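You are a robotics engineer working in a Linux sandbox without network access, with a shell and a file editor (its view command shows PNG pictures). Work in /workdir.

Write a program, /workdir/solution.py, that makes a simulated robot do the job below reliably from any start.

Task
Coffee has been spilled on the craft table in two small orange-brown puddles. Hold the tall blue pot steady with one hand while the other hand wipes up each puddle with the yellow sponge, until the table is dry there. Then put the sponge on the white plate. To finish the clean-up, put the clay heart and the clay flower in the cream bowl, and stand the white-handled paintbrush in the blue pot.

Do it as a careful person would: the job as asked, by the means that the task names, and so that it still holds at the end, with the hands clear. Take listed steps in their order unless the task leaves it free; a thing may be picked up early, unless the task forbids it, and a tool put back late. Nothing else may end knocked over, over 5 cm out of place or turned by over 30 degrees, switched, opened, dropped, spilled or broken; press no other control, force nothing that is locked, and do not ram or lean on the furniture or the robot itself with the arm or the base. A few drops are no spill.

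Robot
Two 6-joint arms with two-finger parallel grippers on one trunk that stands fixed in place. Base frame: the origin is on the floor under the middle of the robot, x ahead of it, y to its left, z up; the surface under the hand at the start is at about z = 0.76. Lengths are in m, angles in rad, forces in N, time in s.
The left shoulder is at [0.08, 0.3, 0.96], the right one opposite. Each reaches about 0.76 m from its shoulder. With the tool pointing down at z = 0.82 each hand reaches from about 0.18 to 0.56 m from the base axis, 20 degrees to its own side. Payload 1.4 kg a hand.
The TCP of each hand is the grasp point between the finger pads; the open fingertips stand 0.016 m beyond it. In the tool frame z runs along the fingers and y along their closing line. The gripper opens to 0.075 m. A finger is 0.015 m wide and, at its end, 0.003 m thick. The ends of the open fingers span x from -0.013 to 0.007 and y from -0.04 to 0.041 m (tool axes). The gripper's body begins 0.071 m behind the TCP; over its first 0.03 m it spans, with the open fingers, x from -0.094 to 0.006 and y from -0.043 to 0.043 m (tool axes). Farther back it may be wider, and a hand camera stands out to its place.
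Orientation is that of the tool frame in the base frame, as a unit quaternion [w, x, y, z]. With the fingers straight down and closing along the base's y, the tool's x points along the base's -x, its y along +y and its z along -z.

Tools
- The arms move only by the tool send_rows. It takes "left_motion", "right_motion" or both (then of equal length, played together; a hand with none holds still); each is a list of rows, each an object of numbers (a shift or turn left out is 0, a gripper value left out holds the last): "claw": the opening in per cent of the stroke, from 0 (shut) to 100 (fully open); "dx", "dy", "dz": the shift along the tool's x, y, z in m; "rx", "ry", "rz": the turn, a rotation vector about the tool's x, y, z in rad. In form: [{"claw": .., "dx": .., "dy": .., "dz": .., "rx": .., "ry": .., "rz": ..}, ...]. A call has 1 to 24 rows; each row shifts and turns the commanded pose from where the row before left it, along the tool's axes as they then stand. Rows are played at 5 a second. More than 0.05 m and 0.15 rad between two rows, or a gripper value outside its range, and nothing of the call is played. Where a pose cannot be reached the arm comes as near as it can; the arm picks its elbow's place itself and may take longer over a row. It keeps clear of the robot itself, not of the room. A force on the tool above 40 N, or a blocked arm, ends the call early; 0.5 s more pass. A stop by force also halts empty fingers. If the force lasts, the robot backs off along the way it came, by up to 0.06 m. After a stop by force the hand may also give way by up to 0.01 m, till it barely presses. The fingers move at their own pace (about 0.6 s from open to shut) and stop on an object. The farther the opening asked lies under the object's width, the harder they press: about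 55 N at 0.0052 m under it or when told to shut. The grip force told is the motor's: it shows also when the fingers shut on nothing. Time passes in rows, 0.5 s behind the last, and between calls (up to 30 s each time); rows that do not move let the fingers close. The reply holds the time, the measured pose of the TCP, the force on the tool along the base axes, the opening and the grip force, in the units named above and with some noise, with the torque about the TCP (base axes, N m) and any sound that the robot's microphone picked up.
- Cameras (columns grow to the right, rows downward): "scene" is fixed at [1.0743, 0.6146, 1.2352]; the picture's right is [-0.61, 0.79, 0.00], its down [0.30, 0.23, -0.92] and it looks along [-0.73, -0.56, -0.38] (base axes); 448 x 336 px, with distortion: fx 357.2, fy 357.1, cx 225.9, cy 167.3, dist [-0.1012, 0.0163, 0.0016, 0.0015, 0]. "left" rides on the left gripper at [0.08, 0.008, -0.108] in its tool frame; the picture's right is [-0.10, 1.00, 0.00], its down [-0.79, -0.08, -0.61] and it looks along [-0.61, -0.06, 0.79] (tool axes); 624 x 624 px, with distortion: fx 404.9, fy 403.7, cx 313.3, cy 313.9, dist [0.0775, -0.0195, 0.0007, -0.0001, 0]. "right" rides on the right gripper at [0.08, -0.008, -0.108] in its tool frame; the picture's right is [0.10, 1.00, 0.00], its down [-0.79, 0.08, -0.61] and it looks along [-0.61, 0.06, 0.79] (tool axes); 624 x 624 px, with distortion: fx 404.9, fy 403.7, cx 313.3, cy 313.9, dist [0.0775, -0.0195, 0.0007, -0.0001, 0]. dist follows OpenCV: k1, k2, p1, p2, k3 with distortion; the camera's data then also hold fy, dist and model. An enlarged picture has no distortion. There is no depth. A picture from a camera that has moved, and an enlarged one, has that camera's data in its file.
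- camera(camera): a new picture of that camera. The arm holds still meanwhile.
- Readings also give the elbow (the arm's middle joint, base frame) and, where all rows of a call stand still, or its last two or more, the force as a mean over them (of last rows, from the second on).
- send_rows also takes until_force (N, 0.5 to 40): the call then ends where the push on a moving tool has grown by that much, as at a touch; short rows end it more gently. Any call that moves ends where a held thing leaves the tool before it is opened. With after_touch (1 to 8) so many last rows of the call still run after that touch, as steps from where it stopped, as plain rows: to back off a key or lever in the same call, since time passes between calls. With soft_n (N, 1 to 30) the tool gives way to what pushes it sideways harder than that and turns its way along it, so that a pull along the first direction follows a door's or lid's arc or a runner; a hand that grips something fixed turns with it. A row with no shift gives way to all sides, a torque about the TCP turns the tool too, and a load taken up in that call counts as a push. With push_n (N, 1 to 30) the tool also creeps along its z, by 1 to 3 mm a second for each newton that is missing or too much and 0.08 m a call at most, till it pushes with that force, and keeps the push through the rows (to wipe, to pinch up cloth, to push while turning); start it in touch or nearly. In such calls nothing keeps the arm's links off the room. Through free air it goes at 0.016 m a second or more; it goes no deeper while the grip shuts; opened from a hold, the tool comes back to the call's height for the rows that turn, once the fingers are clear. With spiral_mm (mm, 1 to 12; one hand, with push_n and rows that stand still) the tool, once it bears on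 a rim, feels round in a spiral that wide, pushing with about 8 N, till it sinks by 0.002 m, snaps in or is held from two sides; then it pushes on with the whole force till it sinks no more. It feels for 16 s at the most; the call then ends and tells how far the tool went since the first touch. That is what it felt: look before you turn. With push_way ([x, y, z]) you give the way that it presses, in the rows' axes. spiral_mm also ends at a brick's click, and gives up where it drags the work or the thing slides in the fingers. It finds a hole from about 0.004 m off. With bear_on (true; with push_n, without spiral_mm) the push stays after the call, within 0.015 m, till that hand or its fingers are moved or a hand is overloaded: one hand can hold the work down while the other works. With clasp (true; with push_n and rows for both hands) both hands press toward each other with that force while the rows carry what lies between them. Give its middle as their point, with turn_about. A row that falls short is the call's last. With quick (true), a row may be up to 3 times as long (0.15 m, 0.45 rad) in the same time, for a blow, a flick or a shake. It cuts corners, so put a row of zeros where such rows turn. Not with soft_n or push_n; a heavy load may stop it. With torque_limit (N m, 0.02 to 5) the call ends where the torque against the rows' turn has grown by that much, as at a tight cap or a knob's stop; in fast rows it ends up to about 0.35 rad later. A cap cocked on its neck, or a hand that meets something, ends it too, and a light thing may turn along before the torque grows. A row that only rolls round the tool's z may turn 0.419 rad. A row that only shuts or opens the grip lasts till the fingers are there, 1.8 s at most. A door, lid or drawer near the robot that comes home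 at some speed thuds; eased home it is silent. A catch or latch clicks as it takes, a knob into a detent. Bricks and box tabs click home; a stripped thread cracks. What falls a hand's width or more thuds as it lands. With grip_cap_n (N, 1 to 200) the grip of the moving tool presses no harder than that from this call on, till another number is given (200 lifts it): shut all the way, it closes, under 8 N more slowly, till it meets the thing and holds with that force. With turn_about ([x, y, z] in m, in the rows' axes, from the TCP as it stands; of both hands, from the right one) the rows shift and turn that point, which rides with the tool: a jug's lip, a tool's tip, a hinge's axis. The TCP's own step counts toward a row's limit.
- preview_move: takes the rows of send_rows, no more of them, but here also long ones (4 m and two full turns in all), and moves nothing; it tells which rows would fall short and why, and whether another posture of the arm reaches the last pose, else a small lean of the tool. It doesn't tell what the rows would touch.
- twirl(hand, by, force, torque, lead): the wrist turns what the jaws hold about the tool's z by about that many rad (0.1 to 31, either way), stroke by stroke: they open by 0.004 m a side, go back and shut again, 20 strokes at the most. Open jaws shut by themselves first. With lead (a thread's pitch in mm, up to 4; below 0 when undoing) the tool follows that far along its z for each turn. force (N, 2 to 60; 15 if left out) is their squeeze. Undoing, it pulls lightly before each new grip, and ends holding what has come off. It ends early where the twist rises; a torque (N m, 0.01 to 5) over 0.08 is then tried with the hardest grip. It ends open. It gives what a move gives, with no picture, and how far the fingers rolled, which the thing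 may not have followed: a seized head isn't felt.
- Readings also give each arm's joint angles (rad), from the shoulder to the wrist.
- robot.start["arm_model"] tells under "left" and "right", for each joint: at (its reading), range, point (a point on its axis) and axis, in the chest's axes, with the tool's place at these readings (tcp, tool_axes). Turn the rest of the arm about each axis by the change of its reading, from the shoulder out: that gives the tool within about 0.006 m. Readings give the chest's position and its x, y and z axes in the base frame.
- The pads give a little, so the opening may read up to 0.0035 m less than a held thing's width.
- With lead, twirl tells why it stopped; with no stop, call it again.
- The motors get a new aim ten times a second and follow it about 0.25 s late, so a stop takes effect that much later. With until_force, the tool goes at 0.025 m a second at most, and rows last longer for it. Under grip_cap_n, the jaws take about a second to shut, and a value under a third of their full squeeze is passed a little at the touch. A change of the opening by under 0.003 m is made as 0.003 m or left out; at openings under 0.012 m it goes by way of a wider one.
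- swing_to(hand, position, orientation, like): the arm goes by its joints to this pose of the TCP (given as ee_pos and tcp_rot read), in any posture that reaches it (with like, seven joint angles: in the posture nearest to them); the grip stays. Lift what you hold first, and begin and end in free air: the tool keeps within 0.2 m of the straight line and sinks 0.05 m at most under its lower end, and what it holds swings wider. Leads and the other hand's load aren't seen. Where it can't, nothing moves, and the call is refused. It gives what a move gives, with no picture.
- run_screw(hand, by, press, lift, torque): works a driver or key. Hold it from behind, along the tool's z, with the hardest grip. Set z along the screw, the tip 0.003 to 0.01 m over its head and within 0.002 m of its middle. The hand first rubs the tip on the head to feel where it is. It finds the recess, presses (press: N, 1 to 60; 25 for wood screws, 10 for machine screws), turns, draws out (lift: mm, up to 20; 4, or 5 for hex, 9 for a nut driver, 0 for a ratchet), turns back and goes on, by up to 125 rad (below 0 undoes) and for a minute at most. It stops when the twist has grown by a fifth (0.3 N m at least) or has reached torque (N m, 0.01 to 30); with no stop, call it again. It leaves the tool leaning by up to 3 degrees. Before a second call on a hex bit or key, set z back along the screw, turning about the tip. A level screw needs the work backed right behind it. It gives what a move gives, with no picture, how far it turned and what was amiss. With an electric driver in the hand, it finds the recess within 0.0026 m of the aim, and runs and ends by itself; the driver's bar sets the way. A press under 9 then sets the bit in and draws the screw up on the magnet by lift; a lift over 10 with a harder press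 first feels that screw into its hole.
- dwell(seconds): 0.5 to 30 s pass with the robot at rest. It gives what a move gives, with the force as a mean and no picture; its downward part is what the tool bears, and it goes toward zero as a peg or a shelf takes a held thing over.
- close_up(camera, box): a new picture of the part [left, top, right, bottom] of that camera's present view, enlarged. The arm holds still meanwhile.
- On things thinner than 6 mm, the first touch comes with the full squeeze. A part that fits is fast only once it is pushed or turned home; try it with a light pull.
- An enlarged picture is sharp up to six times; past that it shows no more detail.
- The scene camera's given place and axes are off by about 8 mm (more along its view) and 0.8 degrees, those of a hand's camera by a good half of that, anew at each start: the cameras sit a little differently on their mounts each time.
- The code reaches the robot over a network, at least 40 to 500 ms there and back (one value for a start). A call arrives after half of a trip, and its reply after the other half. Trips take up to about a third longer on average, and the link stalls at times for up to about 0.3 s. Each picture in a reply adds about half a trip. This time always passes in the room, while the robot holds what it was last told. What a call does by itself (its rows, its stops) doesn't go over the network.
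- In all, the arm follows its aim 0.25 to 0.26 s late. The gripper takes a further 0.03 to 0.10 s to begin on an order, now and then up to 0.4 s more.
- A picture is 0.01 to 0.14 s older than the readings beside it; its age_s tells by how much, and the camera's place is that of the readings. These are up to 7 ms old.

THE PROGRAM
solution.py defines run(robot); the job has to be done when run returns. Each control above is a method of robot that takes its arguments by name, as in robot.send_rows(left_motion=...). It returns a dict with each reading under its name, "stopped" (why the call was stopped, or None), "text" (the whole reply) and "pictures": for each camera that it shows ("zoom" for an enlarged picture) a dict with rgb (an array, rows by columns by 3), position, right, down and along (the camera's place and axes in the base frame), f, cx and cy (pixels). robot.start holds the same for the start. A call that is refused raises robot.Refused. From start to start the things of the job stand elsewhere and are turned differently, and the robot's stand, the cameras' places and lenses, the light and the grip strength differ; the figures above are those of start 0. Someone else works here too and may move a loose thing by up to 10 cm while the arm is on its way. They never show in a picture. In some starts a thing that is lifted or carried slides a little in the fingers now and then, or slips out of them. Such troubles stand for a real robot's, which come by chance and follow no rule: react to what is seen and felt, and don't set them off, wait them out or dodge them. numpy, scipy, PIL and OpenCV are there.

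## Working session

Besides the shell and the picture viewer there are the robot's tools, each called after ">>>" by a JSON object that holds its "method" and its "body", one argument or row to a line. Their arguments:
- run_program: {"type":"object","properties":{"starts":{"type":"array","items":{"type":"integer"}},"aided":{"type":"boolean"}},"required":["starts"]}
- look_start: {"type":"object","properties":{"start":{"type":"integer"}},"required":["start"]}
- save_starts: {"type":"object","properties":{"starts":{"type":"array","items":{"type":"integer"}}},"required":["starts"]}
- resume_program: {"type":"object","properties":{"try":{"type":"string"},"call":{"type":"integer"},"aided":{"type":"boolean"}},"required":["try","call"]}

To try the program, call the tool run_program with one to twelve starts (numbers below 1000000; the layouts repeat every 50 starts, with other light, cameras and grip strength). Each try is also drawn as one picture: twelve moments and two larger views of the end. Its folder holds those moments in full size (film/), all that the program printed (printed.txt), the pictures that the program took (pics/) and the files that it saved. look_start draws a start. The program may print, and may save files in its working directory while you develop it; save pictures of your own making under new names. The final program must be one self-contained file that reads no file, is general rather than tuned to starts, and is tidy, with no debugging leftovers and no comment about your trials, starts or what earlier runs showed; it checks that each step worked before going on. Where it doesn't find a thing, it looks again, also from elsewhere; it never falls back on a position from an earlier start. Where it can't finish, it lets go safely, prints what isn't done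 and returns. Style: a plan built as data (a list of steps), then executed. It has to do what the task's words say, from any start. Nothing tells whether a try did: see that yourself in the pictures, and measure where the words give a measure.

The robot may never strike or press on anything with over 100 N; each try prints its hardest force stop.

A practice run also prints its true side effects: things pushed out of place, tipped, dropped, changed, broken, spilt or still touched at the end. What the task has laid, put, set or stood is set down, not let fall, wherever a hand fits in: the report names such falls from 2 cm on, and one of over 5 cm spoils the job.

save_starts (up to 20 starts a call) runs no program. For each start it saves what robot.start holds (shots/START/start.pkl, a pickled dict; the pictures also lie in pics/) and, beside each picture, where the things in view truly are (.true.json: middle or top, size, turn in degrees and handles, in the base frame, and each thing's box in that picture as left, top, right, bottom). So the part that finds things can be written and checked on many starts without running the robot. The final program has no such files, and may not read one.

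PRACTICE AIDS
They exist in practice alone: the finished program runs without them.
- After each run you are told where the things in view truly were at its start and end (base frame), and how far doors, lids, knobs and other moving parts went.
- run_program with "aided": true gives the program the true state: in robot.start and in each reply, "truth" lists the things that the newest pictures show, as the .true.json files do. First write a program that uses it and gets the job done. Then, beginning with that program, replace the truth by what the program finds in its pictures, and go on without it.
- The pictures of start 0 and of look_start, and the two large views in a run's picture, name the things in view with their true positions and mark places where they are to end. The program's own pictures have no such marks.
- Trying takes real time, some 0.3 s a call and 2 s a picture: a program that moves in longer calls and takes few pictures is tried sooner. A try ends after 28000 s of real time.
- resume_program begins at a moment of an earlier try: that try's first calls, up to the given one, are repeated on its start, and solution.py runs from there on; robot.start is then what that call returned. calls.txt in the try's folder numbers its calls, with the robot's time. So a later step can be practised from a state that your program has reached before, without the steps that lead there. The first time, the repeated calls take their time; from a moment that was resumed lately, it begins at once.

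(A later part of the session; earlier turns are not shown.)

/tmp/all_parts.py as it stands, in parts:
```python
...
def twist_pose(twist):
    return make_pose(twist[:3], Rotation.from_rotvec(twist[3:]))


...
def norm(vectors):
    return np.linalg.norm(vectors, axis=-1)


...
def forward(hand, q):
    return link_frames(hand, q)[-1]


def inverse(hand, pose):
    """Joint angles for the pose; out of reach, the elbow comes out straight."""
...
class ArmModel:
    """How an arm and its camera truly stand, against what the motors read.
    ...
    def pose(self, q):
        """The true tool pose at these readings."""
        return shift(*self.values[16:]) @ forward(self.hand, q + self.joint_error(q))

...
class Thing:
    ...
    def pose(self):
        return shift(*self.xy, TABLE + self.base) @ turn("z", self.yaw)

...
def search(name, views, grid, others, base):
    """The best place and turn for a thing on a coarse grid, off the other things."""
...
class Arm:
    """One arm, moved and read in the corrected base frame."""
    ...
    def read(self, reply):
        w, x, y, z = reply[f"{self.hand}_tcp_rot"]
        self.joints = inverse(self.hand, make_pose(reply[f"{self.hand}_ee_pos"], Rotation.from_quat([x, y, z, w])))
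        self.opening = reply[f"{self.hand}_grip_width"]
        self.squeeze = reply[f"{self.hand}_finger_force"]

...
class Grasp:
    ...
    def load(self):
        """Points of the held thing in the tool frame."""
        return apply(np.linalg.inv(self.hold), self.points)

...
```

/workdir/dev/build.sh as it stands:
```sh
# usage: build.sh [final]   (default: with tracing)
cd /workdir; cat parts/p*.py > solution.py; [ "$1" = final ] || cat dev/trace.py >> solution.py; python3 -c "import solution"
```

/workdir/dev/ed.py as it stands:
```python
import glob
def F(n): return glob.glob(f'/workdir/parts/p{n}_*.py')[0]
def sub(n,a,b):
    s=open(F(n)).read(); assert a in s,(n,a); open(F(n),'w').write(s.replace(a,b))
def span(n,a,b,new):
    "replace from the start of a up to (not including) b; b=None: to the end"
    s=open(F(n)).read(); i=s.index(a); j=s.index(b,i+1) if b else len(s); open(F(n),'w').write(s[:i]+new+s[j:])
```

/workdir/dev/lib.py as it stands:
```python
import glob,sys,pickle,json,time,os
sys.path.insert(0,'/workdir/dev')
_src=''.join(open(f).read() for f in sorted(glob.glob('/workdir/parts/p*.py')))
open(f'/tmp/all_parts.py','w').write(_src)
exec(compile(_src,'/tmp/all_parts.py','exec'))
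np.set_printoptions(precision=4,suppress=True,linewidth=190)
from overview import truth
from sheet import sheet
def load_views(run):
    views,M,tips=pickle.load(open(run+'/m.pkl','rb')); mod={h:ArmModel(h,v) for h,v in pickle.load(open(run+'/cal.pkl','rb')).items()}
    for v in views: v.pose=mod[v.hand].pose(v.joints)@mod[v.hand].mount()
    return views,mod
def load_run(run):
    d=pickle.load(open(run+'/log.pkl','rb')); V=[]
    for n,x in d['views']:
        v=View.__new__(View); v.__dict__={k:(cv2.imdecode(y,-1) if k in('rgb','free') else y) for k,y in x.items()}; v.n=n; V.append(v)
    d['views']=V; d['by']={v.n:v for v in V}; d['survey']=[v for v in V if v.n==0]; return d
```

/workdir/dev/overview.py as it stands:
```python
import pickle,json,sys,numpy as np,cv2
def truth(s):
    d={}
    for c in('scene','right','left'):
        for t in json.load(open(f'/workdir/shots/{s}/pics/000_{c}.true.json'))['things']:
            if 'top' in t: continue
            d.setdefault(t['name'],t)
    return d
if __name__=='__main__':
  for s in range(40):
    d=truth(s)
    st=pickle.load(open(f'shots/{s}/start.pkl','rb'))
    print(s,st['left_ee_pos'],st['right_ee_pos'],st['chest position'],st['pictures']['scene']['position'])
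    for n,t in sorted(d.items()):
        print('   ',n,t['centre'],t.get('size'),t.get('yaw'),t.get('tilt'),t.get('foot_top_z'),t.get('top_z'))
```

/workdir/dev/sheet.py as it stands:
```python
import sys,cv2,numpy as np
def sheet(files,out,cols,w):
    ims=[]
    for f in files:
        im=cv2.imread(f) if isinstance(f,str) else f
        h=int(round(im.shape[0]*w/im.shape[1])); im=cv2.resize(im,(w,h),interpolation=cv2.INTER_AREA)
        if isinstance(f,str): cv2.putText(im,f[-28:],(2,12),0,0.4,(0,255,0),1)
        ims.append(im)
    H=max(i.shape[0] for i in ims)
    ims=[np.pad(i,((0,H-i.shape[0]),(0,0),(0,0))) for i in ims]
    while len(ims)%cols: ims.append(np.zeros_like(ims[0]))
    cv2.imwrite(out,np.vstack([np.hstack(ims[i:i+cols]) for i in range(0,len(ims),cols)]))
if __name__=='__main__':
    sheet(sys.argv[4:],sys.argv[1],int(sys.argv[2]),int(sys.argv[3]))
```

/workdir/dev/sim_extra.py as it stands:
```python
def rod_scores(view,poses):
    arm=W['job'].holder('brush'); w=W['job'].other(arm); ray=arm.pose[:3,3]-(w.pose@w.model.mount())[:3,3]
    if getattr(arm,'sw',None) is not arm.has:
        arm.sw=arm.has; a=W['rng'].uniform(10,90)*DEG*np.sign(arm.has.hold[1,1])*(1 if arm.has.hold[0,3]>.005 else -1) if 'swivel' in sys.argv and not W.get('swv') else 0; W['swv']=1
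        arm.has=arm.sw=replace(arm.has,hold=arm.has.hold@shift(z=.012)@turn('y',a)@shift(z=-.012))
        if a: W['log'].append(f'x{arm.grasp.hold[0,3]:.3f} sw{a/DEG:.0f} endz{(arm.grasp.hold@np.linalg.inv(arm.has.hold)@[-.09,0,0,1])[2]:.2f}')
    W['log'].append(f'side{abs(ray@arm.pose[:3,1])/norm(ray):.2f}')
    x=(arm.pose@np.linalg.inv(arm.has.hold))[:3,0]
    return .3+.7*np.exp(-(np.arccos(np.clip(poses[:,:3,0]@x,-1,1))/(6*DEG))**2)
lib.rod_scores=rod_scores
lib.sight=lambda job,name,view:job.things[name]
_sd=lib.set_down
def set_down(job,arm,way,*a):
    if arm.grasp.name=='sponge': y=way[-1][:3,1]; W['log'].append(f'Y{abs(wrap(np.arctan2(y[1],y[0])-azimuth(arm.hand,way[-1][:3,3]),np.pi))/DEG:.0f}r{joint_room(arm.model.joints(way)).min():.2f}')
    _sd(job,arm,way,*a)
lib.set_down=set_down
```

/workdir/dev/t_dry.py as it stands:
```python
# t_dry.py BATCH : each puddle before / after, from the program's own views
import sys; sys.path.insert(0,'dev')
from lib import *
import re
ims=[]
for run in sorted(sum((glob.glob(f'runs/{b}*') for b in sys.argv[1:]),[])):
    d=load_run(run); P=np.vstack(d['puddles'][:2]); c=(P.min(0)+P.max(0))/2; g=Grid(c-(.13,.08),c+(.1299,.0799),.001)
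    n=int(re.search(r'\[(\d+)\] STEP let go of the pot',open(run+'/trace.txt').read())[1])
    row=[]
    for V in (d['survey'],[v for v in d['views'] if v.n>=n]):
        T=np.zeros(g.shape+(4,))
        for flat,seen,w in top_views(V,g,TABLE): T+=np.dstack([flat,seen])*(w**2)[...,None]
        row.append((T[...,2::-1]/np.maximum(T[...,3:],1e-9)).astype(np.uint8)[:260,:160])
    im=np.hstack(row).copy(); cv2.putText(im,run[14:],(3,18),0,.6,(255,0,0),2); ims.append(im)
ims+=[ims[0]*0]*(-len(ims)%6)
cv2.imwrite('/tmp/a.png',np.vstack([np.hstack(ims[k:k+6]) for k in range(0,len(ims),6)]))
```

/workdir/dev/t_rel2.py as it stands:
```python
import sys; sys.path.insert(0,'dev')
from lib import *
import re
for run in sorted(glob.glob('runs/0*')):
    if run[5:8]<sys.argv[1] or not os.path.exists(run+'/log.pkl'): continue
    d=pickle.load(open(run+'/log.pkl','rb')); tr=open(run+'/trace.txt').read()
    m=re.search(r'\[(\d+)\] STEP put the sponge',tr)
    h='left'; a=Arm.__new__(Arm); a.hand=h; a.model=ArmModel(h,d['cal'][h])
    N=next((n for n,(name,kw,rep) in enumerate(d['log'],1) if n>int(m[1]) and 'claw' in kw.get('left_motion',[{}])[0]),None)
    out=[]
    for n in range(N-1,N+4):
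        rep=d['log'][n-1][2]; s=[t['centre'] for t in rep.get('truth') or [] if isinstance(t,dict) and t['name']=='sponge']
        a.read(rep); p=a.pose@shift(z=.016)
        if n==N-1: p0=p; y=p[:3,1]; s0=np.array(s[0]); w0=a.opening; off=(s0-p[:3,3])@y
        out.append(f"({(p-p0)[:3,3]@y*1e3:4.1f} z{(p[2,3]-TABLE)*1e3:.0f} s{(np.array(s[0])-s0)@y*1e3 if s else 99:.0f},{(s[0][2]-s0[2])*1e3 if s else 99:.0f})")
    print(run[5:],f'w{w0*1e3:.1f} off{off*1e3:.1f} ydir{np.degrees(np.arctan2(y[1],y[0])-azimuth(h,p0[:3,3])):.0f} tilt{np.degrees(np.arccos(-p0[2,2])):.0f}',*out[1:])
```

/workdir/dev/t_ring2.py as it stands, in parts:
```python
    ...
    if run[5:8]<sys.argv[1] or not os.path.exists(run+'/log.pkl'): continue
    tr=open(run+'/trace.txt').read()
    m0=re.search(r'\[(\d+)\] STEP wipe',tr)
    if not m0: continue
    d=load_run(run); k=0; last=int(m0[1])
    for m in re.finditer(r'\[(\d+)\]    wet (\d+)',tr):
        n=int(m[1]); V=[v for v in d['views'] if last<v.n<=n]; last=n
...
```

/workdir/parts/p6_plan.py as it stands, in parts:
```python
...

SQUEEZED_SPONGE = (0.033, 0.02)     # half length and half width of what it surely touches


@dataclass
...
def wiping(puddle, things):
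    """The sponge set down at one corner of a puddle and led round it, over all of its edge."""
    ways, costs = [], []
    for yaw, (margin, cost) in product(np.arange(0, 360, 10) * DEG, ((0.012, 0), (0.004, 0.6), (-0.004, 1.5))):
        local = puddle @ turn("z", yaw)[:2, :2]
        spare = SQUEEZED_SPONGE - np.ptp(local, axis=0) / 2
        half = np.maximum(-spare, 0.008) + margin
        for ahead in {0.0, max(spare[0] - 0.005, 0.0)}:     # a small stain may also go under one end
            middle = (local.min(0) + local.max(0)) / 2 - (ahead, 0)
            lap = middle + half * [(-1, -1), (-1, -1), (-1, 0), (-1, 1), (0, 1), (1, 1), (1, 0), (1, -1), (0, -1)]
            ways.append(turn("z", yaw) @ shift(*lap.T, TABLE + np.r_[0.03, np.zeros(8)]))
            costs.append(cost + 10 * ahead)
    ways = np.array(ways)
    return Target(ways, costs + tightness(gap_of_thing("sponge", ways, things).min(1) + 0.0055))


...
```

>>> {"method": "run_program", "body": {
  "starts": [315,316,317,318,319,320,321,322,323,324,325,326],
  "aided": true
}}

```text
start 315: the program ran to its end; ended at 435 s after 193 calls; force stops 0; side effects: none; picture: runs/041_start315/film.png
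truly, at the start (base frame, m): brush pot middle [0.477, -0.147, 0.808], turned -130.0 degrees; sponge middle [0.548, 0.09, 0.776]; side plate middle [0.481, 0.259, 0.77], turned -4.0 degrees; clay heart middle [0.69, -0.275, 0.766], turned 180.0 degrees; cereal bowl middle [0.455, -0.416, 0.794], turned -88.0 degrees; clay flower middle [0.647, -0.117, 0.777], turned -3.0 degrees; flat paintbrush middle [0.476, -0.244, 0.764], turned 15.0 degrees; brush pot top [0.477, -0.147, 0.764], turned -130.0 degrees
truly, at the end (base frame, m): brush pot middle [0.475, -0.148, 0.808], turned -129.0 degrees; sponge middle [0.482, 0.26, 0.782]; side plate middle [0.481, 0.259, 0.77], turned -4.0 degrees; clay heart middle [0.456, -0.416, 0.774], turned -120.0 degrees; cereal bowl middle [0.455, -0.418, 0.794], turned -88.0 degrees; clay flower middle [0.455, -0.416, 0.798], turned 38.0 degrees; flat paintbrush middle [0.496, -0.15, 0.845], turned -4.0 degrees; brush pot top [0.475, -0.148, 0.764], turned -129.0 degrees
truly, parts that move: left table drawer slides from 0 (shut) to 330 (open) mm: 0 at the start, 0 to 0 on the way, 0 at the end; right table drawer slides from 0 (shut) to 330 (open) mm: 0 at the start, 0 to 0 on the way, 0 at the end; raw sienna bottle flip lid turns from 0 (shut) to 150 (open) degrees: 0 at the start, 0 to 0 on the way, 0 at the end; snow white bottle flip lid turns from 0 (shut) to 150 (open) degrees: -0 at the start, -0 to -0 on the way, -0 at the end; silver bottle flip lid turns from 0 (shut) to 150 (open) degrees: -0 at the start, -0 to -0 on the way, -0 at the end
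All done.
cpu 52 MB 394

start 316: the program ran to its end; ended at 516 s after 221 calls; force stops 0; side effects: none; picture: runs/041_start316/film.png
truly, at the start (base frame, m): brush pot middle [0.586, -0.099, 0.808], turned 167.0 degrees; sponge middle [0.545, 0.156, 0.776]; side plate middle [0.614, 0.373, 0.77], turned 64.0 degrees; clay heart middle [0.63, -0.274, 0.766], turned -139.0 degrees; cereal bowl middle [0.63, -0.413, 0.794], turned -78.0 degrees; clay flower middle [0.681, -0.13, 0.777], turned 180.0 degrees; flat paintbrush middle [0.446, -0.202, 0.764], turned -87.0 degrees; brush pot top [0.586, -0.099, 0.764], turned 167.0 degrees
truly, at the end (base frame, m): brush pot middle [0.566, -0.074, 0.808], turned 162.0 degrees; sponge middle [0.619, 0.374, 0.782]; side plate middle [0.614, 0.373, 0.77], turned 64.0 degrees; cereal bowl middle [0.63, -0.413, 0.794], turned -78.0 degrees; clay flower middle [0.632, -0.412, 0.798], turned 131.0 degrees; flat paintbrush middle [0.578, -0.056, 0.845], turned 55.0 degrees; brush pot top [0.566, -0.074, 0.764], turned 162.0 degrees
truly, parts that move: left table drawer slides from 0 (shut) to 330 (open) mm: 0 at the start, 0 to 0 on the way, 0 at the end; right table drawer slides from 0 (shut) to 330 (open) mm: 0 at the start, 0 to 0 on the way, 0 at the end; silver bottle flip lid turns from 0 (shut) to 150 (open) degrees: -0 at the start, -0 to -0 on the way, -0 at the end; raw sienna bottle flip lid turns from 0 (shut) to 150 (open) degrees: 0 at the start, 0 to 0 on the way, 0 at the end
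All done.
cpu 61 MB 401

start 317: the program ran to its end; ended at 412 s after 200 calls; force stops 0; side effects: none; picture: runs/041_start317/film.png
truly, at the start (base frame, m): brush pot middle [0.434, -0.096, 0.808], turned -58.0 degrees; sponge middle [0.484, 0.128, 0.776]; side plate middle [0.465, 0.332, 0.77], turned -50.0 degrees; clay heart middle [0.64, -0.225, 0.766], turned 180.0 degrees; cereal bowl middle [0.556, -0.462, 0.794], turned -55.0 degrees; clay flower middle [0.599, -0.124, 0.777], turned 168.0 degrees; flat paintbrush middle [0.463, -0.295, 0.764], turned 16.0 degrees; brush pot top [0.434, -0.096, 0.764], turned -58.0 degrees
truly, at the end (base frame, m): brush pot middle [0.432, -0.096, 0.808], turned -54.0 degrees; sponge middle [0.47, 0.333, 0.782]; side plate middle [0.465, 0.332, 0.77], turned -50.0 degrees; cereal bowl middle [0.556, -0.462, 0.794], turned -55.0 degrees; clay flower middle [0.558, -0.459, 0.798], turned 134.0 degrees; flat paintbrush middle [0.446, -0.08, 0.845], turned 59.0 degrees; brush pot top [0.432, -0.096, 0.764], turned -54.0 degrees; right table drawer middle [0.579, -0.34, 0.653], slid to 0.0 (shut 0.0, open 0.33)
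truly, parts that move: left table drawer slides from 0 (shut) to 330 (open) mm: 0 at the start, 0 to 0 on the way, 0 at the end; right table drawer slides from 0 (shut) to 330 (open) mm: 0 at the start, 0 to 0 on the way, 0 at the end; silver bottle flip lid turns from 0 (shut) to 150 (open) degrees: -0 at the start, -0 to -0 on the way, -0 at the end; raw sienna bottle flip lid turns from 0 (shut) to 150 (open) degrees: 0 at the start, 0 to 0 on the way, 0 at the end
All done.
cpu 53 MB 374

start 318: the program ran to its end; ended at 575 s after 250 calls; force stops 0; side effects: none; picture: runs/041_start318/film.png
truly, at the start (base frame, m): brush pot middle [0.507, -0.073, 0.808], turned 69.0 degrees; sponge middle [0.492, 0.183, 0.776]; side plate middle [0.544, 0.421, 0.77], turned 11.0 degrees; clay heart middle [0.592, -0.185, 0.766], turned 9.0 degrees; cereal bowl middle [0.588, -0.353, 0.794], turned -75.0 degrees; clay flower middle [0.625, -0.015, 0.777], turned 69.0 degrees; flat paintbrush middle [0.423, -0.267, 0.764], turned 97.0 degrees; brush pot top [0.507, -0.073, 0.764], turned 69.0 degrees
truly, at the end (base frame, m): brush pot middle [0.492, -0.063, 0.808], turned 72.0 degrees; sponge middle [0.548, 0.422, 0.782]; side plate middle [0.544, 0.421, 0.77], turned 11.0 degrees; cereal bowl middle [0.588, -0.353, 0.794], turned -75.0 degrees; clay flower middle [0.594, -0.354, 0.798], turned 35.0 degrees; flat paintbrush middle [0.513, -0.066, 0.845], turned -2.0 degrees; brush pot top [0.492, -0.063, 0.764], turned 72.0 degrees; red paint dish middle [0.6, -0.58, 0.773], turned 180.0 degrees; fine paintbrush middle [0.48, -0.683, 0.764], turned -89.0 degrees; right table drawer middle [0.579, -0.29, 0.653], slid to 0.0 (shut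 0.0, open 0.33)
truly, parts that move: left table drawer slides from 0 (shut) to 330 (open) mm: 0 at the start, 0 to 0 on the way, 0 at the end; right table drawer slides from 0 (shut) to 330 (open) mm: 0 at the start, 0 to 0 on the way, 0 at the end; silver bottle flip lid turns from 0 (shut) to 150 (open) degrees: -0 at the start, -0 to -0 on the way, -0 at the end; raw sienna bottle flip lid turns from 0 (shut) to 150 (open) degrees: 0 at the start, 0 to 0 on the way, 0 at the end; ivory bottle flip lid turns from 0 (shut) to 150 (open) degrees: -0 at the start, -0 to -0 on the way, -0 at the end; snow white bottle flip lid turns from 0 (shut) to 150 (open) degrees: -0 at the start, -0 to -0 on the way, -0 at the end
hold the pot steady: the pot is not seen where it was
hold the pot steady: no hold on the pot leaves room to wipe
All done.
cpu 81 MB 394

start 319: the program ran to its end; ended at 449 s after 205 calls; force stops 0; side effects: none; picture: runs/041_start319/film.png
truly, at the start (base frame, m): brush pot middle [0.464, -0.201, 0.808], turned -26.0 degrees; sponge middle [0.498, 0.09, 0.776]; side plate middle [0.452, 0.35, 0.77], turned 44.0 degrees; clay heart middle [0.64, -0.275, 0.766], turned 180.0 degrees; cereal bowl middle [0.527, -0.446, 0.794], turned 94.0 degrees; clay flower middle [0.608, -0.166, 0.777], turned -86.0 degrees; flat paintbrush middle [0.487, -0.268, 0.764], turned 180.0 degrees; brush pot top [0.464, -0.201, 0.764], turned -26.0 degrees
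truly, at the end (base frame, m): brush pot middle [0.466, -0.203, 0.808], turned -29.0 degrees; sponge middle [0.455, 0.351, 0.782]; side plate middle [0.452, 0.35, 0.77], turned 44.0 degrees; clay heart middle [0.528, -0.446, 0.774], turned -108.0 degrees; cereal bowl middle [0.527, -0.446, 0.794], turned 94.0 degrees; clay flower middle [0.53, -0.449, 0.798], turned 161.0 degrees; flat paintbrush middle [0.461, -0.224, 0.845], turned -121.0 degrees; brush pot top [0.466, -0.203, 0.764], turned -29.0 degrees; right table drawer middle [0.579, -0.39, 0.653], slid to 0.0 (shut 0.0, open 0.33)
truly, parts that move: left table drawer slides from 0 (shut) to 330 (open) mm: 0 at the start, 0 to 0 on the way, 0 at the end; right table drawer slides from 0 (shut) to 330 (open) mm: 0 at the start, 0 to 0 on the way, 0 at the end; raw sienna bottle flip lid turns from 0 (shut) to 150 (open) degrees: 0 at the start, 0 to 0 on the way, 0 at the end; silver bottle flip lid turns from 0 (shut) to 150 (open) degrees: -0 at the start, -0 to -0 on the way, -0 at the end; ivory bottle flip lid turns from 0 (shut) to 150 (open) degrees: -0 at the start, -0 to -0 on the way, -0 at the end; golden yellow bottle flip lid turns from 0 (shut) to 150 (open) degrees: 0 at the start, 0 to 0 on the way, 0 at the end
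put the clay flower in the bowl: the flower is not seen where it was
All done.
cpu 59 MB 392

start 320: the program ran to its end; ended at 430 s after 179 calls; force stops 0; side effects: none; picture: runs/041_start320/film.png
truly, at the start (base frame, m): brush pot middle [0.438, -0.105, 0.808], turned 19.0 degrees; sponge middle [0.439, 0.131, 0.776]; side plate middle [0.388, 0.333, 0.77], turned -107.0 degrees; clay heart middle [0.59, -0.225, 0.766], turned 180.0 degrees; cereal bowl middle [0.457, -0.396, 0.794], turned 133.0 degrees; clay flower middle [0.471, -0.221, 0.777], turned -127.0 degrees; flat paintbrush middle [0.352, -0.145, 0.764], turned 76.0 degrees; brush pot top [0.438, -0.105, 0.764], turned 19.0 degrees
truly, at the end (base frame, m): brush pot middle [0.441, -0.102, 0.808], turned 15.0 degrees; sponge middle [0.395, 0.334, 0.782]; side plate middle [0.388, 0.333, 0.77], turned -107.0 degrees; clay heart middle [0.459, -0.396, 0.774], turned -180.0 degrees; cereal bowl middle [0.457, -0.396, 0.794], turned 133.0 degrees; clay flower middle [0.453, -0.398, 0.798], turned -118.0 degrees; flat paintbrush middle [0.462, -0.106, 0.845], turned -2.0 degrees; brush pot top [0.441, -0.102, 0.764], turned 15.0 degrees; right table drawer middle [0.529, -0.34, 0.653], slid to 0.0 (shut 0.0, open 0.33); red paint dish middle [0.55, -0.63, 0.773], turned 180.0 degrees; fine paintbrush middle [0.43, -0.733, 0.764], turned -89.0 degrees
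truly, parts that move: left table drawer slides from 0 (shut) to 330 (open) mm: 0 at the start, 0 to 0 on the way, 0 at the end; right table drawer slides from 0 (shut) to 330 (open) mm: 0 at the start, 0 to 0 on the way, 0 at the end; silver bottle flip lid turns from 0 (shut) to 150 (open) degrees: -0 at the start, -0 to -0 on the way, -0 at the end; raw sienna bottle flip lid turns from 0 (shut) to 150 (open) degrees: 0 at the start, 0 to 0 on the way, 0 at the end; snow white bottle flip lid turns from 0 (shut) to 150 (open) degrees: -0 at the start, -0 to -0 on the way, -0 at the end
All done.
cpu 55 MB 372

start 321: the program ran to its end; ended at 473 s after 208 calls; force stops 0; side effects: none; picture: runs/041_start321/film.png
truly, at the start (base frame, m): brush pot middle [0.511, -0.091, 0.808], turned -43.0 degrees; sponge middle [0.487, 0.193, 0.776]; side plate middle [0.583, 0.467, 0.77], turned 14.0 degrees; clay heart middle [0.64, -0.175, 0.766], turned 180.0 degrees; cereal bowl middle [0.551, -0.403, 0.794], turned -7.0 degrees; clay flower middle [0.618, -0.034, 0.777], turned -88.0 degrees; flat paintbrush middle [0.43, -0.175, 0.764], turned 94.0 degrees; brush pot top [0.511, -0.091, 0.764], turned -43.0 degrees
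truly, at the end (base frame, m): brush pot middle [0.543, -0.161, 0.808], turned -44.0 degrees; sponge middle [0.584, 0.468, 0.782]; side plate middle [0.583, 0.467, 0.77], turned 14.0 degrees; cereal bowl middle [0.551, -0.403, 0.794], turned -7.0 degrees; clay flower middle [0.553, -0.405, 0.798], turned -117.0 degrees; flat paintbrush middle [0.56, -0.148, 0.845], turned 48.0 degrees; brush pot top [0.543, -0.161, 0.764], turned -44.0 degrees; red paint dish middle [0.6, -0.58, 0.773], turned 180.0 degrees; fine paintbrush middle [0.48, -0.683, 0.764], turned -89.0 degrees; right table drawer middle [0.579, -0.29, 0.653], slid to 0.0 (shut 0.0, open 0.33); left table drawer middle [0.58, 0.43, 0.653], slid to 0.0 (shut 0.0, open 0.33)
truly, parts that move: left table drawer slides from 0 (shut) to 330 (open) mm: 0 at the start, 0 to 0 on the way, 0 at the end; right table drawer slides from 0 (shut) to 330 (open) mm: 0 at the start, 0 to 0 on the way, 0 at the end; silver bottle flip lid turns from 0 (shut) to 150 (open) degrees: -0 at the start, -0 to -0 on the way, -0 at the end; snow white bottle flip lid turns from 0 (shut) to 150 (open) degrees: -0 at the start, -0 to -0 on the way, -0 at the end; raw sienna bottle flip lid turns from 0 (shut) to 150 (open) degrees: 0 at the start, 0 to 0 on the way, 0 at the end
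hold the pot steady: the pot is not seen where it was
All done.
cpu 56 MB 372

start 322: the program ran to its end; ended at 570 s after 223 calls; force stops 0; side effects: none; picture: runs/041_start322/film.png
truly, at the start (base frame, m): brush pot middle [0.55, -0.171, 0.808], turned 103.0 degrees; sponge middle [0.553, 0.081, 0.776]; side plate middle [0.497, 0.314, 0.77], turned 82.0 degrees; clay heart middle [0.69, -0.275, 0.766], turned 180.0 degrees; cereal bowl middle [0.621, -0.415, 0.794], turned 16.0 degrees; clay flower middle [0.678, -0.139, 0.777], turned -139.0 degrees; flat paintbrush middle [0.475, -0.289, 0.764], turned -97.0 degrees; brush pot top [0.55, -0.171, 0.764], turned 103.0 degrees
truly, at the end (base frame, m): brush pot middle [0.551, -0.171, 0.808], turned 103.0 degrees; sponge middle [0.501, 0.315, 0.782]; side plate middle [0.497, 0.314, 0.77], turned 82.0 degrees; cereal bowl middle [0.621, -0.415, 0.794], turned 16.0 degrees; clay flower middle [0.621, -0.413, 0.798], turned -122.0 degrees; flat paintbrush middle [0.564, -0.154, 0.845], turned 66.0 degrees; brush pot top [0.551, -0.171, 0.764], turned 103.0 degrees
truly, parts that move: left table drawer slides from 0 (shut) to 330 (open) mm: 0 at the start, 0 to 0 on the way, 0 at the end; right table drawer slides from 0 (shut) to 330 (open) mm: 0 at the start, 0 to 0 on the way, 0 at the end; silver bottle flip lid turns from 0 (shut) to 150 (open) degrees: -0 at the start, -0 to -0 on the way, -0 at the end; raw sienna bottle flip lid turns from 0 (shut) to 150 (open) degrees: 0 at the start, 0 to 0 on the way, 0 at the end; snow white bottle flip lid turns from 0 (shut) to 150 (open) degrees: -0 at the start, -0 to -0 on the way, -0 at the end; ivory bottle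 flip lid turns from 0 (shut) to 150 (open) degrees: -0 at the start, -0 to -0 on the way, -0 at the end
put the clay flower in the bowl: the flower is not seen where it was
All done.
cpu 78 MB 388

start 323: the program ran to its end; ended at 428 s after 193 calls; force stops 0; side effects: none; picture: runs/041_start323/film.png
truly, at the start (base frame, m): brush pot middle [0.39, -0.065, 0.808], turned 100.0 degrees; sponge middle [0.499, 0.13, 0.776]; side plate middle [0.457, 0.394, 0.77], turned 85.0 degrees; clay heart middle [0.64, -0.225, 0.766], turned 180.0 degrees; cereal bowl middle [0.53, -0.367, 0.794], turned -91.0 degrees; clay flower middle [0.619, -0.053, 0.777], turned 125.0 degrees; flat paintbrush middle [0.378, -0.245, 0.764], turned -113.0 degrees; brush pot top [0.39, -0.065, 0.764], turned 100.0 degrees
truly, at the end (base frame, m): brush pot middle [0.392, -0.067, 0.808], turned 95.0 degrees; sponge middle [0.463, 0.395, 0.782]; side plate middle [0.457, 0.394, 0.77], turned 85.0 degrees; clay heart middle [0.53, -0.368, 0.774], turned 180.0 degrees; cereal bowl middle [0.529, -0.368, 0.794], turned -91.0 degrees; clay flower middle [0.531, -0.371, 0.798], turned 75.0 degrees; flat paintbrush middle [0.375, -0.055, 0.845], turned 143.0 degrees; brush pot top [0.392, -0.067, 0.764], turned 95.0 degrees; right table drawer middle [0.579, -0.34, 0.653], slid to 0.0 (shut 0.0, open 0.33)
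truly, parts that move: left table drawer slides from 0 (shut) to 330 (open) mm: 0 at the start, 0 to 0 on the way, 0 at the end; right table drawer slides from 0 (shut) to 330 (open) mm: 0 at the start, 0 to 0 on the way, 0 at the end; silver bottle flip lid turns from 0 (shut) to 150 (open) degrees: -0 at the start, -0 to -0 on the way, -0 at the end; raw sienna bottle flip lid turns from 0 (shut) to 150 (open) degrees: 0 at the start, 0 to 0 on the way, 0 at the end; snow white bottle flip lid turns from 0 (shut) to 150 (open) degrees: -0 at the start, -0 to -0 on the way, -0 at the end
All done.
cpu 53 MB 371

start 324: the program ran to its end; ended at 408 s after 192 calls; force stops 0; side effects: none; picture: runs/041_start324/film.png
truly, at the start (base frame, m): brush pot middle [0.44, -0.2, 0.808], turned 38.0 degrees; sponge middle [0.562, 0.099, 0.776]; side plate middle [0.544, 0.325, 0.77], turned -123.0 degrees; clay heart middle [0.69, -0.275, 0.766], turned 180.0 degrees; cereal bowl middle [0.546, -0.396, 0.794], turned -91.0 degrees; clay flower middle [0.59, -0.19, 0.777], turned -62.0 degrees; flat paintbrush middle [0.537, -0.268, 0.764], turned 180.0 degrees; brush pot top [0.44, -0.2, 0.764], turned 38.0 degrees
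truly, at the end (base frame, m): brush pot middle [0.445, -0.197, 0.808], turned 30.0 degrees; sponge middle [0.549, 0.325, 0.782]; side plate middle [0.544, 0.325, 0.77], turned -123.0 degrees; cereal bowl middle [0.546, -0.396, 0.794], turned -91.0 degrees; clay flower middle [0.548, -0.392, 0.798], turned -131.0 degrees; flat paintbrush middle [0.427, -0.216, 0.852], turned -139.0 degrees; brush pot top [0.445, -0.197, 0.764], turned 30.0 degrees
truly, parts that move: left table drawer slides from 0 (shut) to 330 (open) mm: 0 at the start, 0 to 0 on the way, 0 at the end; right table drawer slides from 0 (shut) to 330 (open) mm: 0 at the start, 0 to 0 on the way, 0 at the end; silver bottle flip lid turns from 0 (shut) to 150 (open) degrees: -0 at the start, -0 to -0 on the way, -0 at the end; raw sienna bottle flip lid turns from 0 (shut) to 150 (open) degrees: 0 at the start, 0 to 0 on the way, 0 at the end
All done.
cpu 49 MB 378

start 325: the program ran to its end; ended at 470 s after 200 calls; force stops 0; side effects: none; picture: runs/041_start325/film.png
truly, at the start (base frame, m): brush pot middle [0.455, -0.055, 0.808], turned 101.0 degrees; sponge middle [0.501, 0.195, 0.776]; side plate middle [0.465, 0.426, 0.77], turned -39.0 degrees; clay heart middle [0.64, -0.175, 0.766], turned 180.0 degrees; cereal bowl middle [0.48, -0.301, 0.794], turned -6.0 degrees; clay flower middle [0.605, -0.04, 0.777], turned -140.0 degrees; flat paintbrush middle [0.422, -0.172, 0.764], turned 180.0 degrees; brush pot top [0.455, -0.055, 0.764], turned 101.0 degrees
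truly, at the end (base frame, m): brush pot middle [0.454, -0.056, 0.808], turned 102.0 degrees; sponge middle [0.47, 0.427, 0.782]; side plate middle [0.465, 0.426, 0.77], turned -39.0 degrees; clay heart middle [0.481, -0.303, 0.774], turned 180.0 degrees; cereal bowl middle [0.48, -0.301, 0.794], turned -6.0 degrees; clay flower middle [0.48, -0.305, 0.798], turned 179.0 degrees; flat paintbrush middle [0.438, -0.042, 0.845], turned 146.0 degrees; brush pot top [0.454, -0.056, 0.764], turned 102.0 degrees; red paint dish middle [0.6, -0.58, 0.773], turned 180.0 degrees; fine paintbrush middle [0.48, -0.683, 0.764], turned -89.0 degrees; right table drawer middle [0.579, -0.29, 0.653], slid to 0.0 (shut 0.0, open 0.33)
truly, parts that move: left table drawer slides from 0 (shut) to 330 (open) mm: 0 at the start, 0 to 0 on the way, 0 at the end; right table drawer slides from 0 (shut) to 330 (open) mm: 0 at the start, 0 to 0 on the way, 0 at the end; silver bottle flip lid turns from 0 (shut) to 150 (open) degrees: -0 at the start, -0 to -0 on the way, -0 at the end; raw sienna bottle flip lid turns from 0 (shut) to 150 (open) degrees: 0 at the start, 0 to 0 on the way, 0 at the end; snow white bottle flip lid turns from 0 (shut) to 150 (open) degrees: -0 at the start, -0 to -0 on the way, -0 at the end
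All done.
cpu 53 MB 381

start 326: the program ran to its end; ended at 423 s after 194 calls; force stops 0; side effects: none; picture: runs/041_start326/film.png
truly, at the start (base frame, m): brush pot middle [0.481, -0.293, 0.808], turned 32.0 degrees; sponge middle [0.436, 0.142, 0.776]; side plate middle [0.507, 0.379, 0.77], turned -81.0 degrees; clay heart middle [0.572, -0.231, 0.766], turned 93.0 degrees; cereal bowl middle [0.498, -0.433, 0.794], turned 89.0 degrees; clay flower middle [0.581, -0.13, 0.777], turned 180.0 degrees; flat paintbrush middle [0.512, -0.1, 0.764], turned -93.0 degrees; brush pot top [0.481, -0.293, 0.764], turned 32.0 degrees; fine paintbrush middle [0.43, -0.733, 0.764], turned -89.0 degrees; red paint dish middle [0.55, -0.63, 0.773], turned 180.0 degrees; wide paintbrush middle [0.47, -0.733, 0.764], turned -89.0 degrees
truly, at the end (base frame, m): brush pot middle [0.432, -0.229, 0.808], turned 37.0 degrees; sponge middle [0.51, 0.38, 0.782]; side plate middle [0.507, 0.379, 0.77], turned -81.0 degrees; clay heart middle [0.499, -0.436, 0.774], turned -13.0 degrees; cereal bowl middle [0.498, -0.433, 0.794], turned 89.0 degrees; clay flower middle [0.498, -0.435, 0.798], turned 133.0 degrees; flat paintbrush middle [0.433, -0.208, 0.845], turned 90.0 degrees; brush pot top [0.432, -0.229, 0.764], turned 37.0 degrees; right table drawer middle [0.529, -0.34, 0.653], slid to 0.0 (shut 0.0, open 0.33); red paint dish middle [0.55, -0.63, 0.773], turned 180.0 degrees; fine paintbrush middle [0.43, -0.733, 0.764], turned -89.0 degrees
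truly, parts that move: left table drawer slides from 0 (shut) to 330 (open) mm: 0 at the start, 0 to 0 on the way, 0 at the end; right table drawer slides from 0 (shut) to 330 (open) mm: 0 at the start, 0 to 0 on the way, 0 at the end; silver bottle flip lid turns from 0 (shut) to 150 (open) degrees: -0 at the start, -0 to -0 on the way, -0 at the end; raw sienna bottle flip lid turns from 0 (shut) to 150 (open) degrees: 0 at the start, 0 to 0 on the way, 0 at the end; snow white bottle flip lid turns from 0 (shut) to 150 (open) degrees: -0 at the start, -0 to -0 on the way, -0 at the end
hold the pot steady: the pot is not seen where it was
All done.
cpu 55 MB 370
```

```bash
cd /workdir && python dev/t_dry.py 041; python dev/t_rel2.py 041; ls runs/041_start326 runs/041_start326/film; ls runs/041_start326/pics | grep png | tr '\n' ' '; cat runs/041_start326/pics/000_left.json | head -c 700
```

```text
041_start315 w47.1 off-0.7 ydir95 tilt46 ( 1.3 z25 s1,-1) ( 0.9 z33 s1,-1) ( 0.7 z60 s1,-1) ( 0.4 z57 s1,-1)
041_start316 w44.9 off-1.9 ydir82 tilt46 (-0.8 z20 s-1,-1) (-0.3 z23 s-1,-1) ( 0.4 z57 s-1,-1) ( 0.6 z53 s-1,-1)
041_start317 w46.4 off-3.2 ydir85 tilt42 ( 0.1 z21 s0,-1) (-0.1 z28 s0,-1) ( 0.1 z55 s0,-1) ( 0.1 z53 s0,-1)
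041_start318 w44.6 off-1.8 ydir76 tilt36 ( 0.0 z20 s0,-1) ( 0.2 z24 s0,-1) ( 0.1 z54 s0,-1) (-1.5 z52 s0,-1)
041_start319 w44.3 off-0.0 ydir82 tilt41 ( 0.1 z25 s-0,-2) ( 0.3 z32 s-0,-2) (-1.2 z58 s-0,-2) (-1.6 z55 s-0,-2)
041_start320 w47.1 off-4.7 ydir83 tilt36 ( 0.0 z26 s-0,-2) (-0.5 z32 s-0,-2) ( 0.1 z57 s-0,-2) (-1.0 z56 s-0,-2)
041_start321 w46.8 off-1.0 ydir72 tilt31 (-1.2 z18 s-0,-1) (-2.6 z19 s-0,-1) (-0.1 z50 s-0,-1) (-0.9 z51 s-0,-1)
041_start322 w48.0 off-1.4 ydir88 tilt46 ( 0.5 z25 s-0,-1) (-0.5 z32 s-0,-1) ( 0.9 z58 s-0,-1) (-0.4 z54 s-0,-1)
041_start323 w49.4 off-2.2 ydir77 tilt42 ( 0.0 z20 s0,0) ( 0.1 z28 s0,0) (-0.7 z51 s0,0) (-1.9 z52 s0,0)
041_start324 w47.5 off-2.8 ydir87 tilt46 ( 0.2 z22 s-0,-1) ( 0.4 z28 s-0,-1) ( 0.4 z56 s-0,-1) (-0.4 z54 s-0,-1)
041_start325 w48.3 off-2.4 ydir72 tilt36 ( 0.8 z19 s0,0) ( 0.2 z23 s0,0) ( 0.3 z51 s0,0) (-2.1 z52 s0,0)
041_start326 w46.9 off1.1 ydir80 tilt31 (-0.1 z19 s0,-1) ( 0.2 z26 s0,-1) (-0.8 z49 s0,-1) (-1.3 z51 s0,-1)
runs/041_start326:
calls.txt
film
film.png
log.pkl
pics
printed.txt
solution.py
trace.txt

runs/041_start326/film:
00_0s.png
01_24s.png
02_43s.png
03_99s.png
04_120s.png
05_144s.png
06_173s.png
07_206s.png
08_241s.png
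09_308s.png
10_367s.png
11_423s.png
000_left.png 000_right.png 000_scene.png 002_left.png 006_left.png 008_left.png 011_left.png 013_left.png 017_left.png 020_right.png 024_right.png 026_right.png 029_right.png 031_right.png 035_right.png 041_left.png 044_left.png 057_right.png 061_right.png 064_right.png 067_right.png 085_left.png 100_left.png 102_left.png 113_left.png 115_left.png 117_left.png 128_left.png 133_right.png 136_right.png 144_right.png 146_right.png 148_right.png 159_right.png 165_right.png 169_right.png 177_right.png 179_right.png 181_right.png 192_right.png 198_right.png 202_right.png 212_left.png 214_left.png 216_left.png 225_right.png {"position": [0.1825, 0.0839, 1.127], "right": [0.1, 0.995, 0.0016], "down": [0.7809, -0.0795, 0.6196], "along": [0.6167, -0.0608, -0.7849], "f": 404.9, "cx": 313.3, "cy": 313.9, "fy": 403.7, "dist": [0.0775, -0.0195, 0.0007, -0.0001, 0], "model": "radial", "age_s": 0.04}
```

View /tmp/a.png

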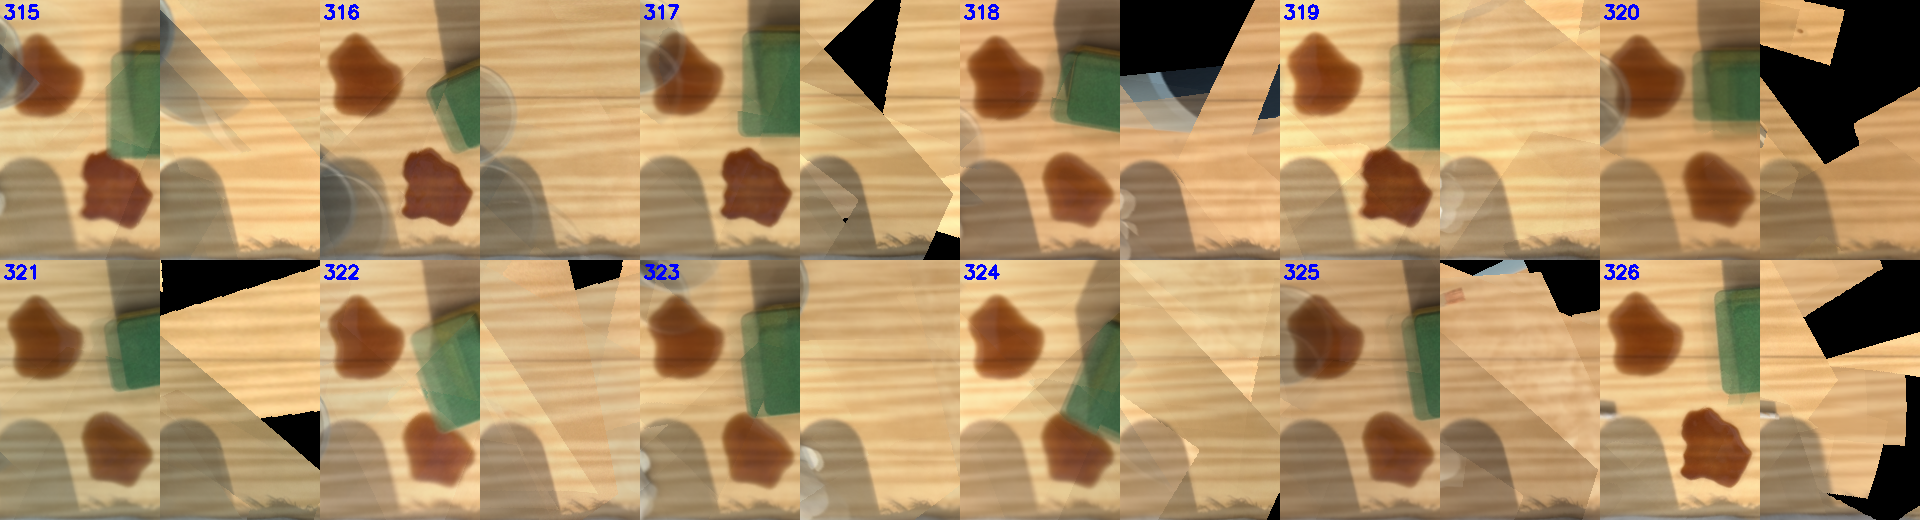

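```bash
cd /workdir && cat > dev/t_lap.py <<'E'
import sys; sys.path.insert(0,'dev')
from lib import *
import re
for run in sorted(sum((glob.glob(f'runs/{b}*') for b in sys.argv[1:]),[])):
    d=pickle.load(open(run+'/log.pkl','rb')); tr=open(run+'/trace.txt').read()
    n0=int(re.search(r'\[(\d+)\] STEP wipe',tr)[1]); n1=int(re.search(r'\[(\d+)\]    wet',tr)[1])
    g=re.findall(r'grasp sponge left w60 tilt(\S+) c\S+ \[ ?(\S+)',tr[:tr.index('STEP wipe')])[-1]
    h='left'; a=Arm.__new__(Arm); a.hand=h; a.model=ArmModel(h,d['cal'][h])
    a.read(d['log'][n0-1][2]); p=forward(h,a.joints); P=[]
    for n in range(n0+1,n1):
        for r in d['log'][n-1][1].get('left_motion',[]):
            p=p@twist_pose(np.array([r.get(k,0) for k in('dx','dy','dz','rx','ry','rz')])); P.append(a.model.pose(inverse(h,p)))
    P=np.array(P); low=P[P[:,2,3]<P[:,2,3].min()+.008]; y=low[len(low)//2,:2,1]; y/=norm(y); x=np.array([y[1],-y[0]])
    pud=d['puddles'][0]; ex=np.ptp(low[:,:2,3]@x)/2; ey=np.ptp(low[:,:2,3]@y)/2
    print(run[5:],g,f'yaw{np.degrees(np.arctan2(x[1],x[0])):.0f} half {ex*1e3:.0f} {ey*1e3:.0f} margin {(ex-max(np.ptp(pud@x)/2-.033,.008))*1e3:.0f} {(ey-max(np.ptp(pud@y)/2-.02,.008))*1e3:.0f}')
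E
python dev/t_lap.py 035_start229 036_start237 039_start302 040 041
```

```text
035_start229 ('45', '-0.004') yaw-90 half 4 15 margin -4 -4
036_start237 ('35', '-0.005') yaw-50 half 4 13 margin -4 -4
039_start302 ('30', '-0.005') yaw-90 half 20 30 margin 12 12
040_start302 ('30', '0.005') yaw-80 half 20 30 margin 12 12
040_start304 ('35', '0.005') yaw-10 half 20 26 margin 12 12
040_start305 ('40', '-0.005') yaw-60 half 20 30 margin 12 12
040_start306 ('45', '-0.016') yaw-50 half 20 29 margin 12 12
040_start307 ('35', '-0.005') yaw-80 half 20 31 margin 12 12
040_start308 ('45', '-0.004') yaw-81 half 20 31 margin 12 12
040_start309 ('40', '-0.005') yaw-60 half 20 29 margin 12 12
040_start310 ('40', '0.005') yaw-80 half 20 31 margin 12 12
040_start311 ('35', '-0.005') yaw-110 half 20 29 margin 12 12
040_start312 ('45', '-0.004') yaw-100 half 20 30 margin 12 12
040_start313 ('45', '-0.016') yaw-0 half 20 26 margin 12 12
040_start314 ('25', '0.005') yaw-110 half 20 29 margin 12 12
041_start315 ('45', '-0.016') yaw-60 half 20 30 margin 12 12
041_start316 ('45', '0.004') yaw-70 half 20 31 margin 12 12
041_start317 ('40', '-0.005') yaw-90 half 20 30 margin 12 12
041_start318 ('35', '-0.005') yaw-90 half 20 30 margin 12 12
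041_start319 ('40', '-0.005') yaw-70 half 20 31 margin 12 12
041_start320 ('35', '0.005') yaw-100 half 20 29 margin 12 12
041_start321 ('30', '0.005') yaw-80 half 20 30 margin 12 12
041_start322 ('45', '-0.016') yaw-60 half 20 30 margin 12 12
041_start323 ('40', '-0.005') yaw-110 half 20 29 margin 12 12
041_start324 ('45', '0.016') yaw-50 half 20 29 margin 12 12
041_start325 ('35', '-0.005') yaw-90 half 20 30 margin 12 12
041_start326 ('30', '-0.005') yaw-0 half 20 25 margin 12 12
```

```bash
cd /workdir && python - <<'E'
import sys; sys.path.insert(0,'dev')
from ed import *
sub(6,'''what it surely touches
''','''what it surely touches
WIPING_MARGINS = ((0.02, 0.0), (0.012, 0.2), (0.004, 0.8), (-0.004, 1.7))       # reach past a puddle's edge, and cost
''')
sub(6,'''((0.012, 0), (0.004, 0.6), (-0.004, 1.5))):''','''WIPING_MARGINS):''')
E
sh dev/build.sh; awk 'length>120{print FILENAME": "FNR": "length}' parts/*.py; export OMP_NUM_THREADS=1 OPENBLAS_NUM_THREADS=1; (timeout 550 python dev/sim.py 72 40 > /tmp/s1.txt &  timeout 550 python dev/sim.py 73 36 moved > /tmp/s2.txt; wait); cut -c1-170 /tmp/s1.txt /tmp/s2.txt | awk '{print}' | grep -v -E "^[0-9]+ 7[23] ok [0-9]+ [0-9]+s[^{]*$"; grep -c " ok " /tmp/s1.txt /tmp/s2.txt
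```

```text
38 72 FAIL 188 22s spL45 poR30 Y77r1.18 heR40 push brR30 brR0 side0.95 {'put the clay flower in the bowl: there is no way to grasp the flower': 1}
23 73 ok 227 25s spL45 poR20 <pot [ 0.39 -0.06]>[0.4  0.02]> Y73r0.76 poR15 spL45 poR15 Y76r0.75 heR35 flR35 brR-15 side0.94 {'hold the pot steady: no hold on the pot lea
24 73 FAIL 152 8s spL45 poR10 <brush [ 0.54 -0.27]>[ 0.58 -0.35]> Y87r1.03 heR40 flR30 brR15 {'stand the paintbrush in the pot: there is no way to grasp the brush': 1}
/tmp/s1.txt:39
/tmp/s2.txt:35
```

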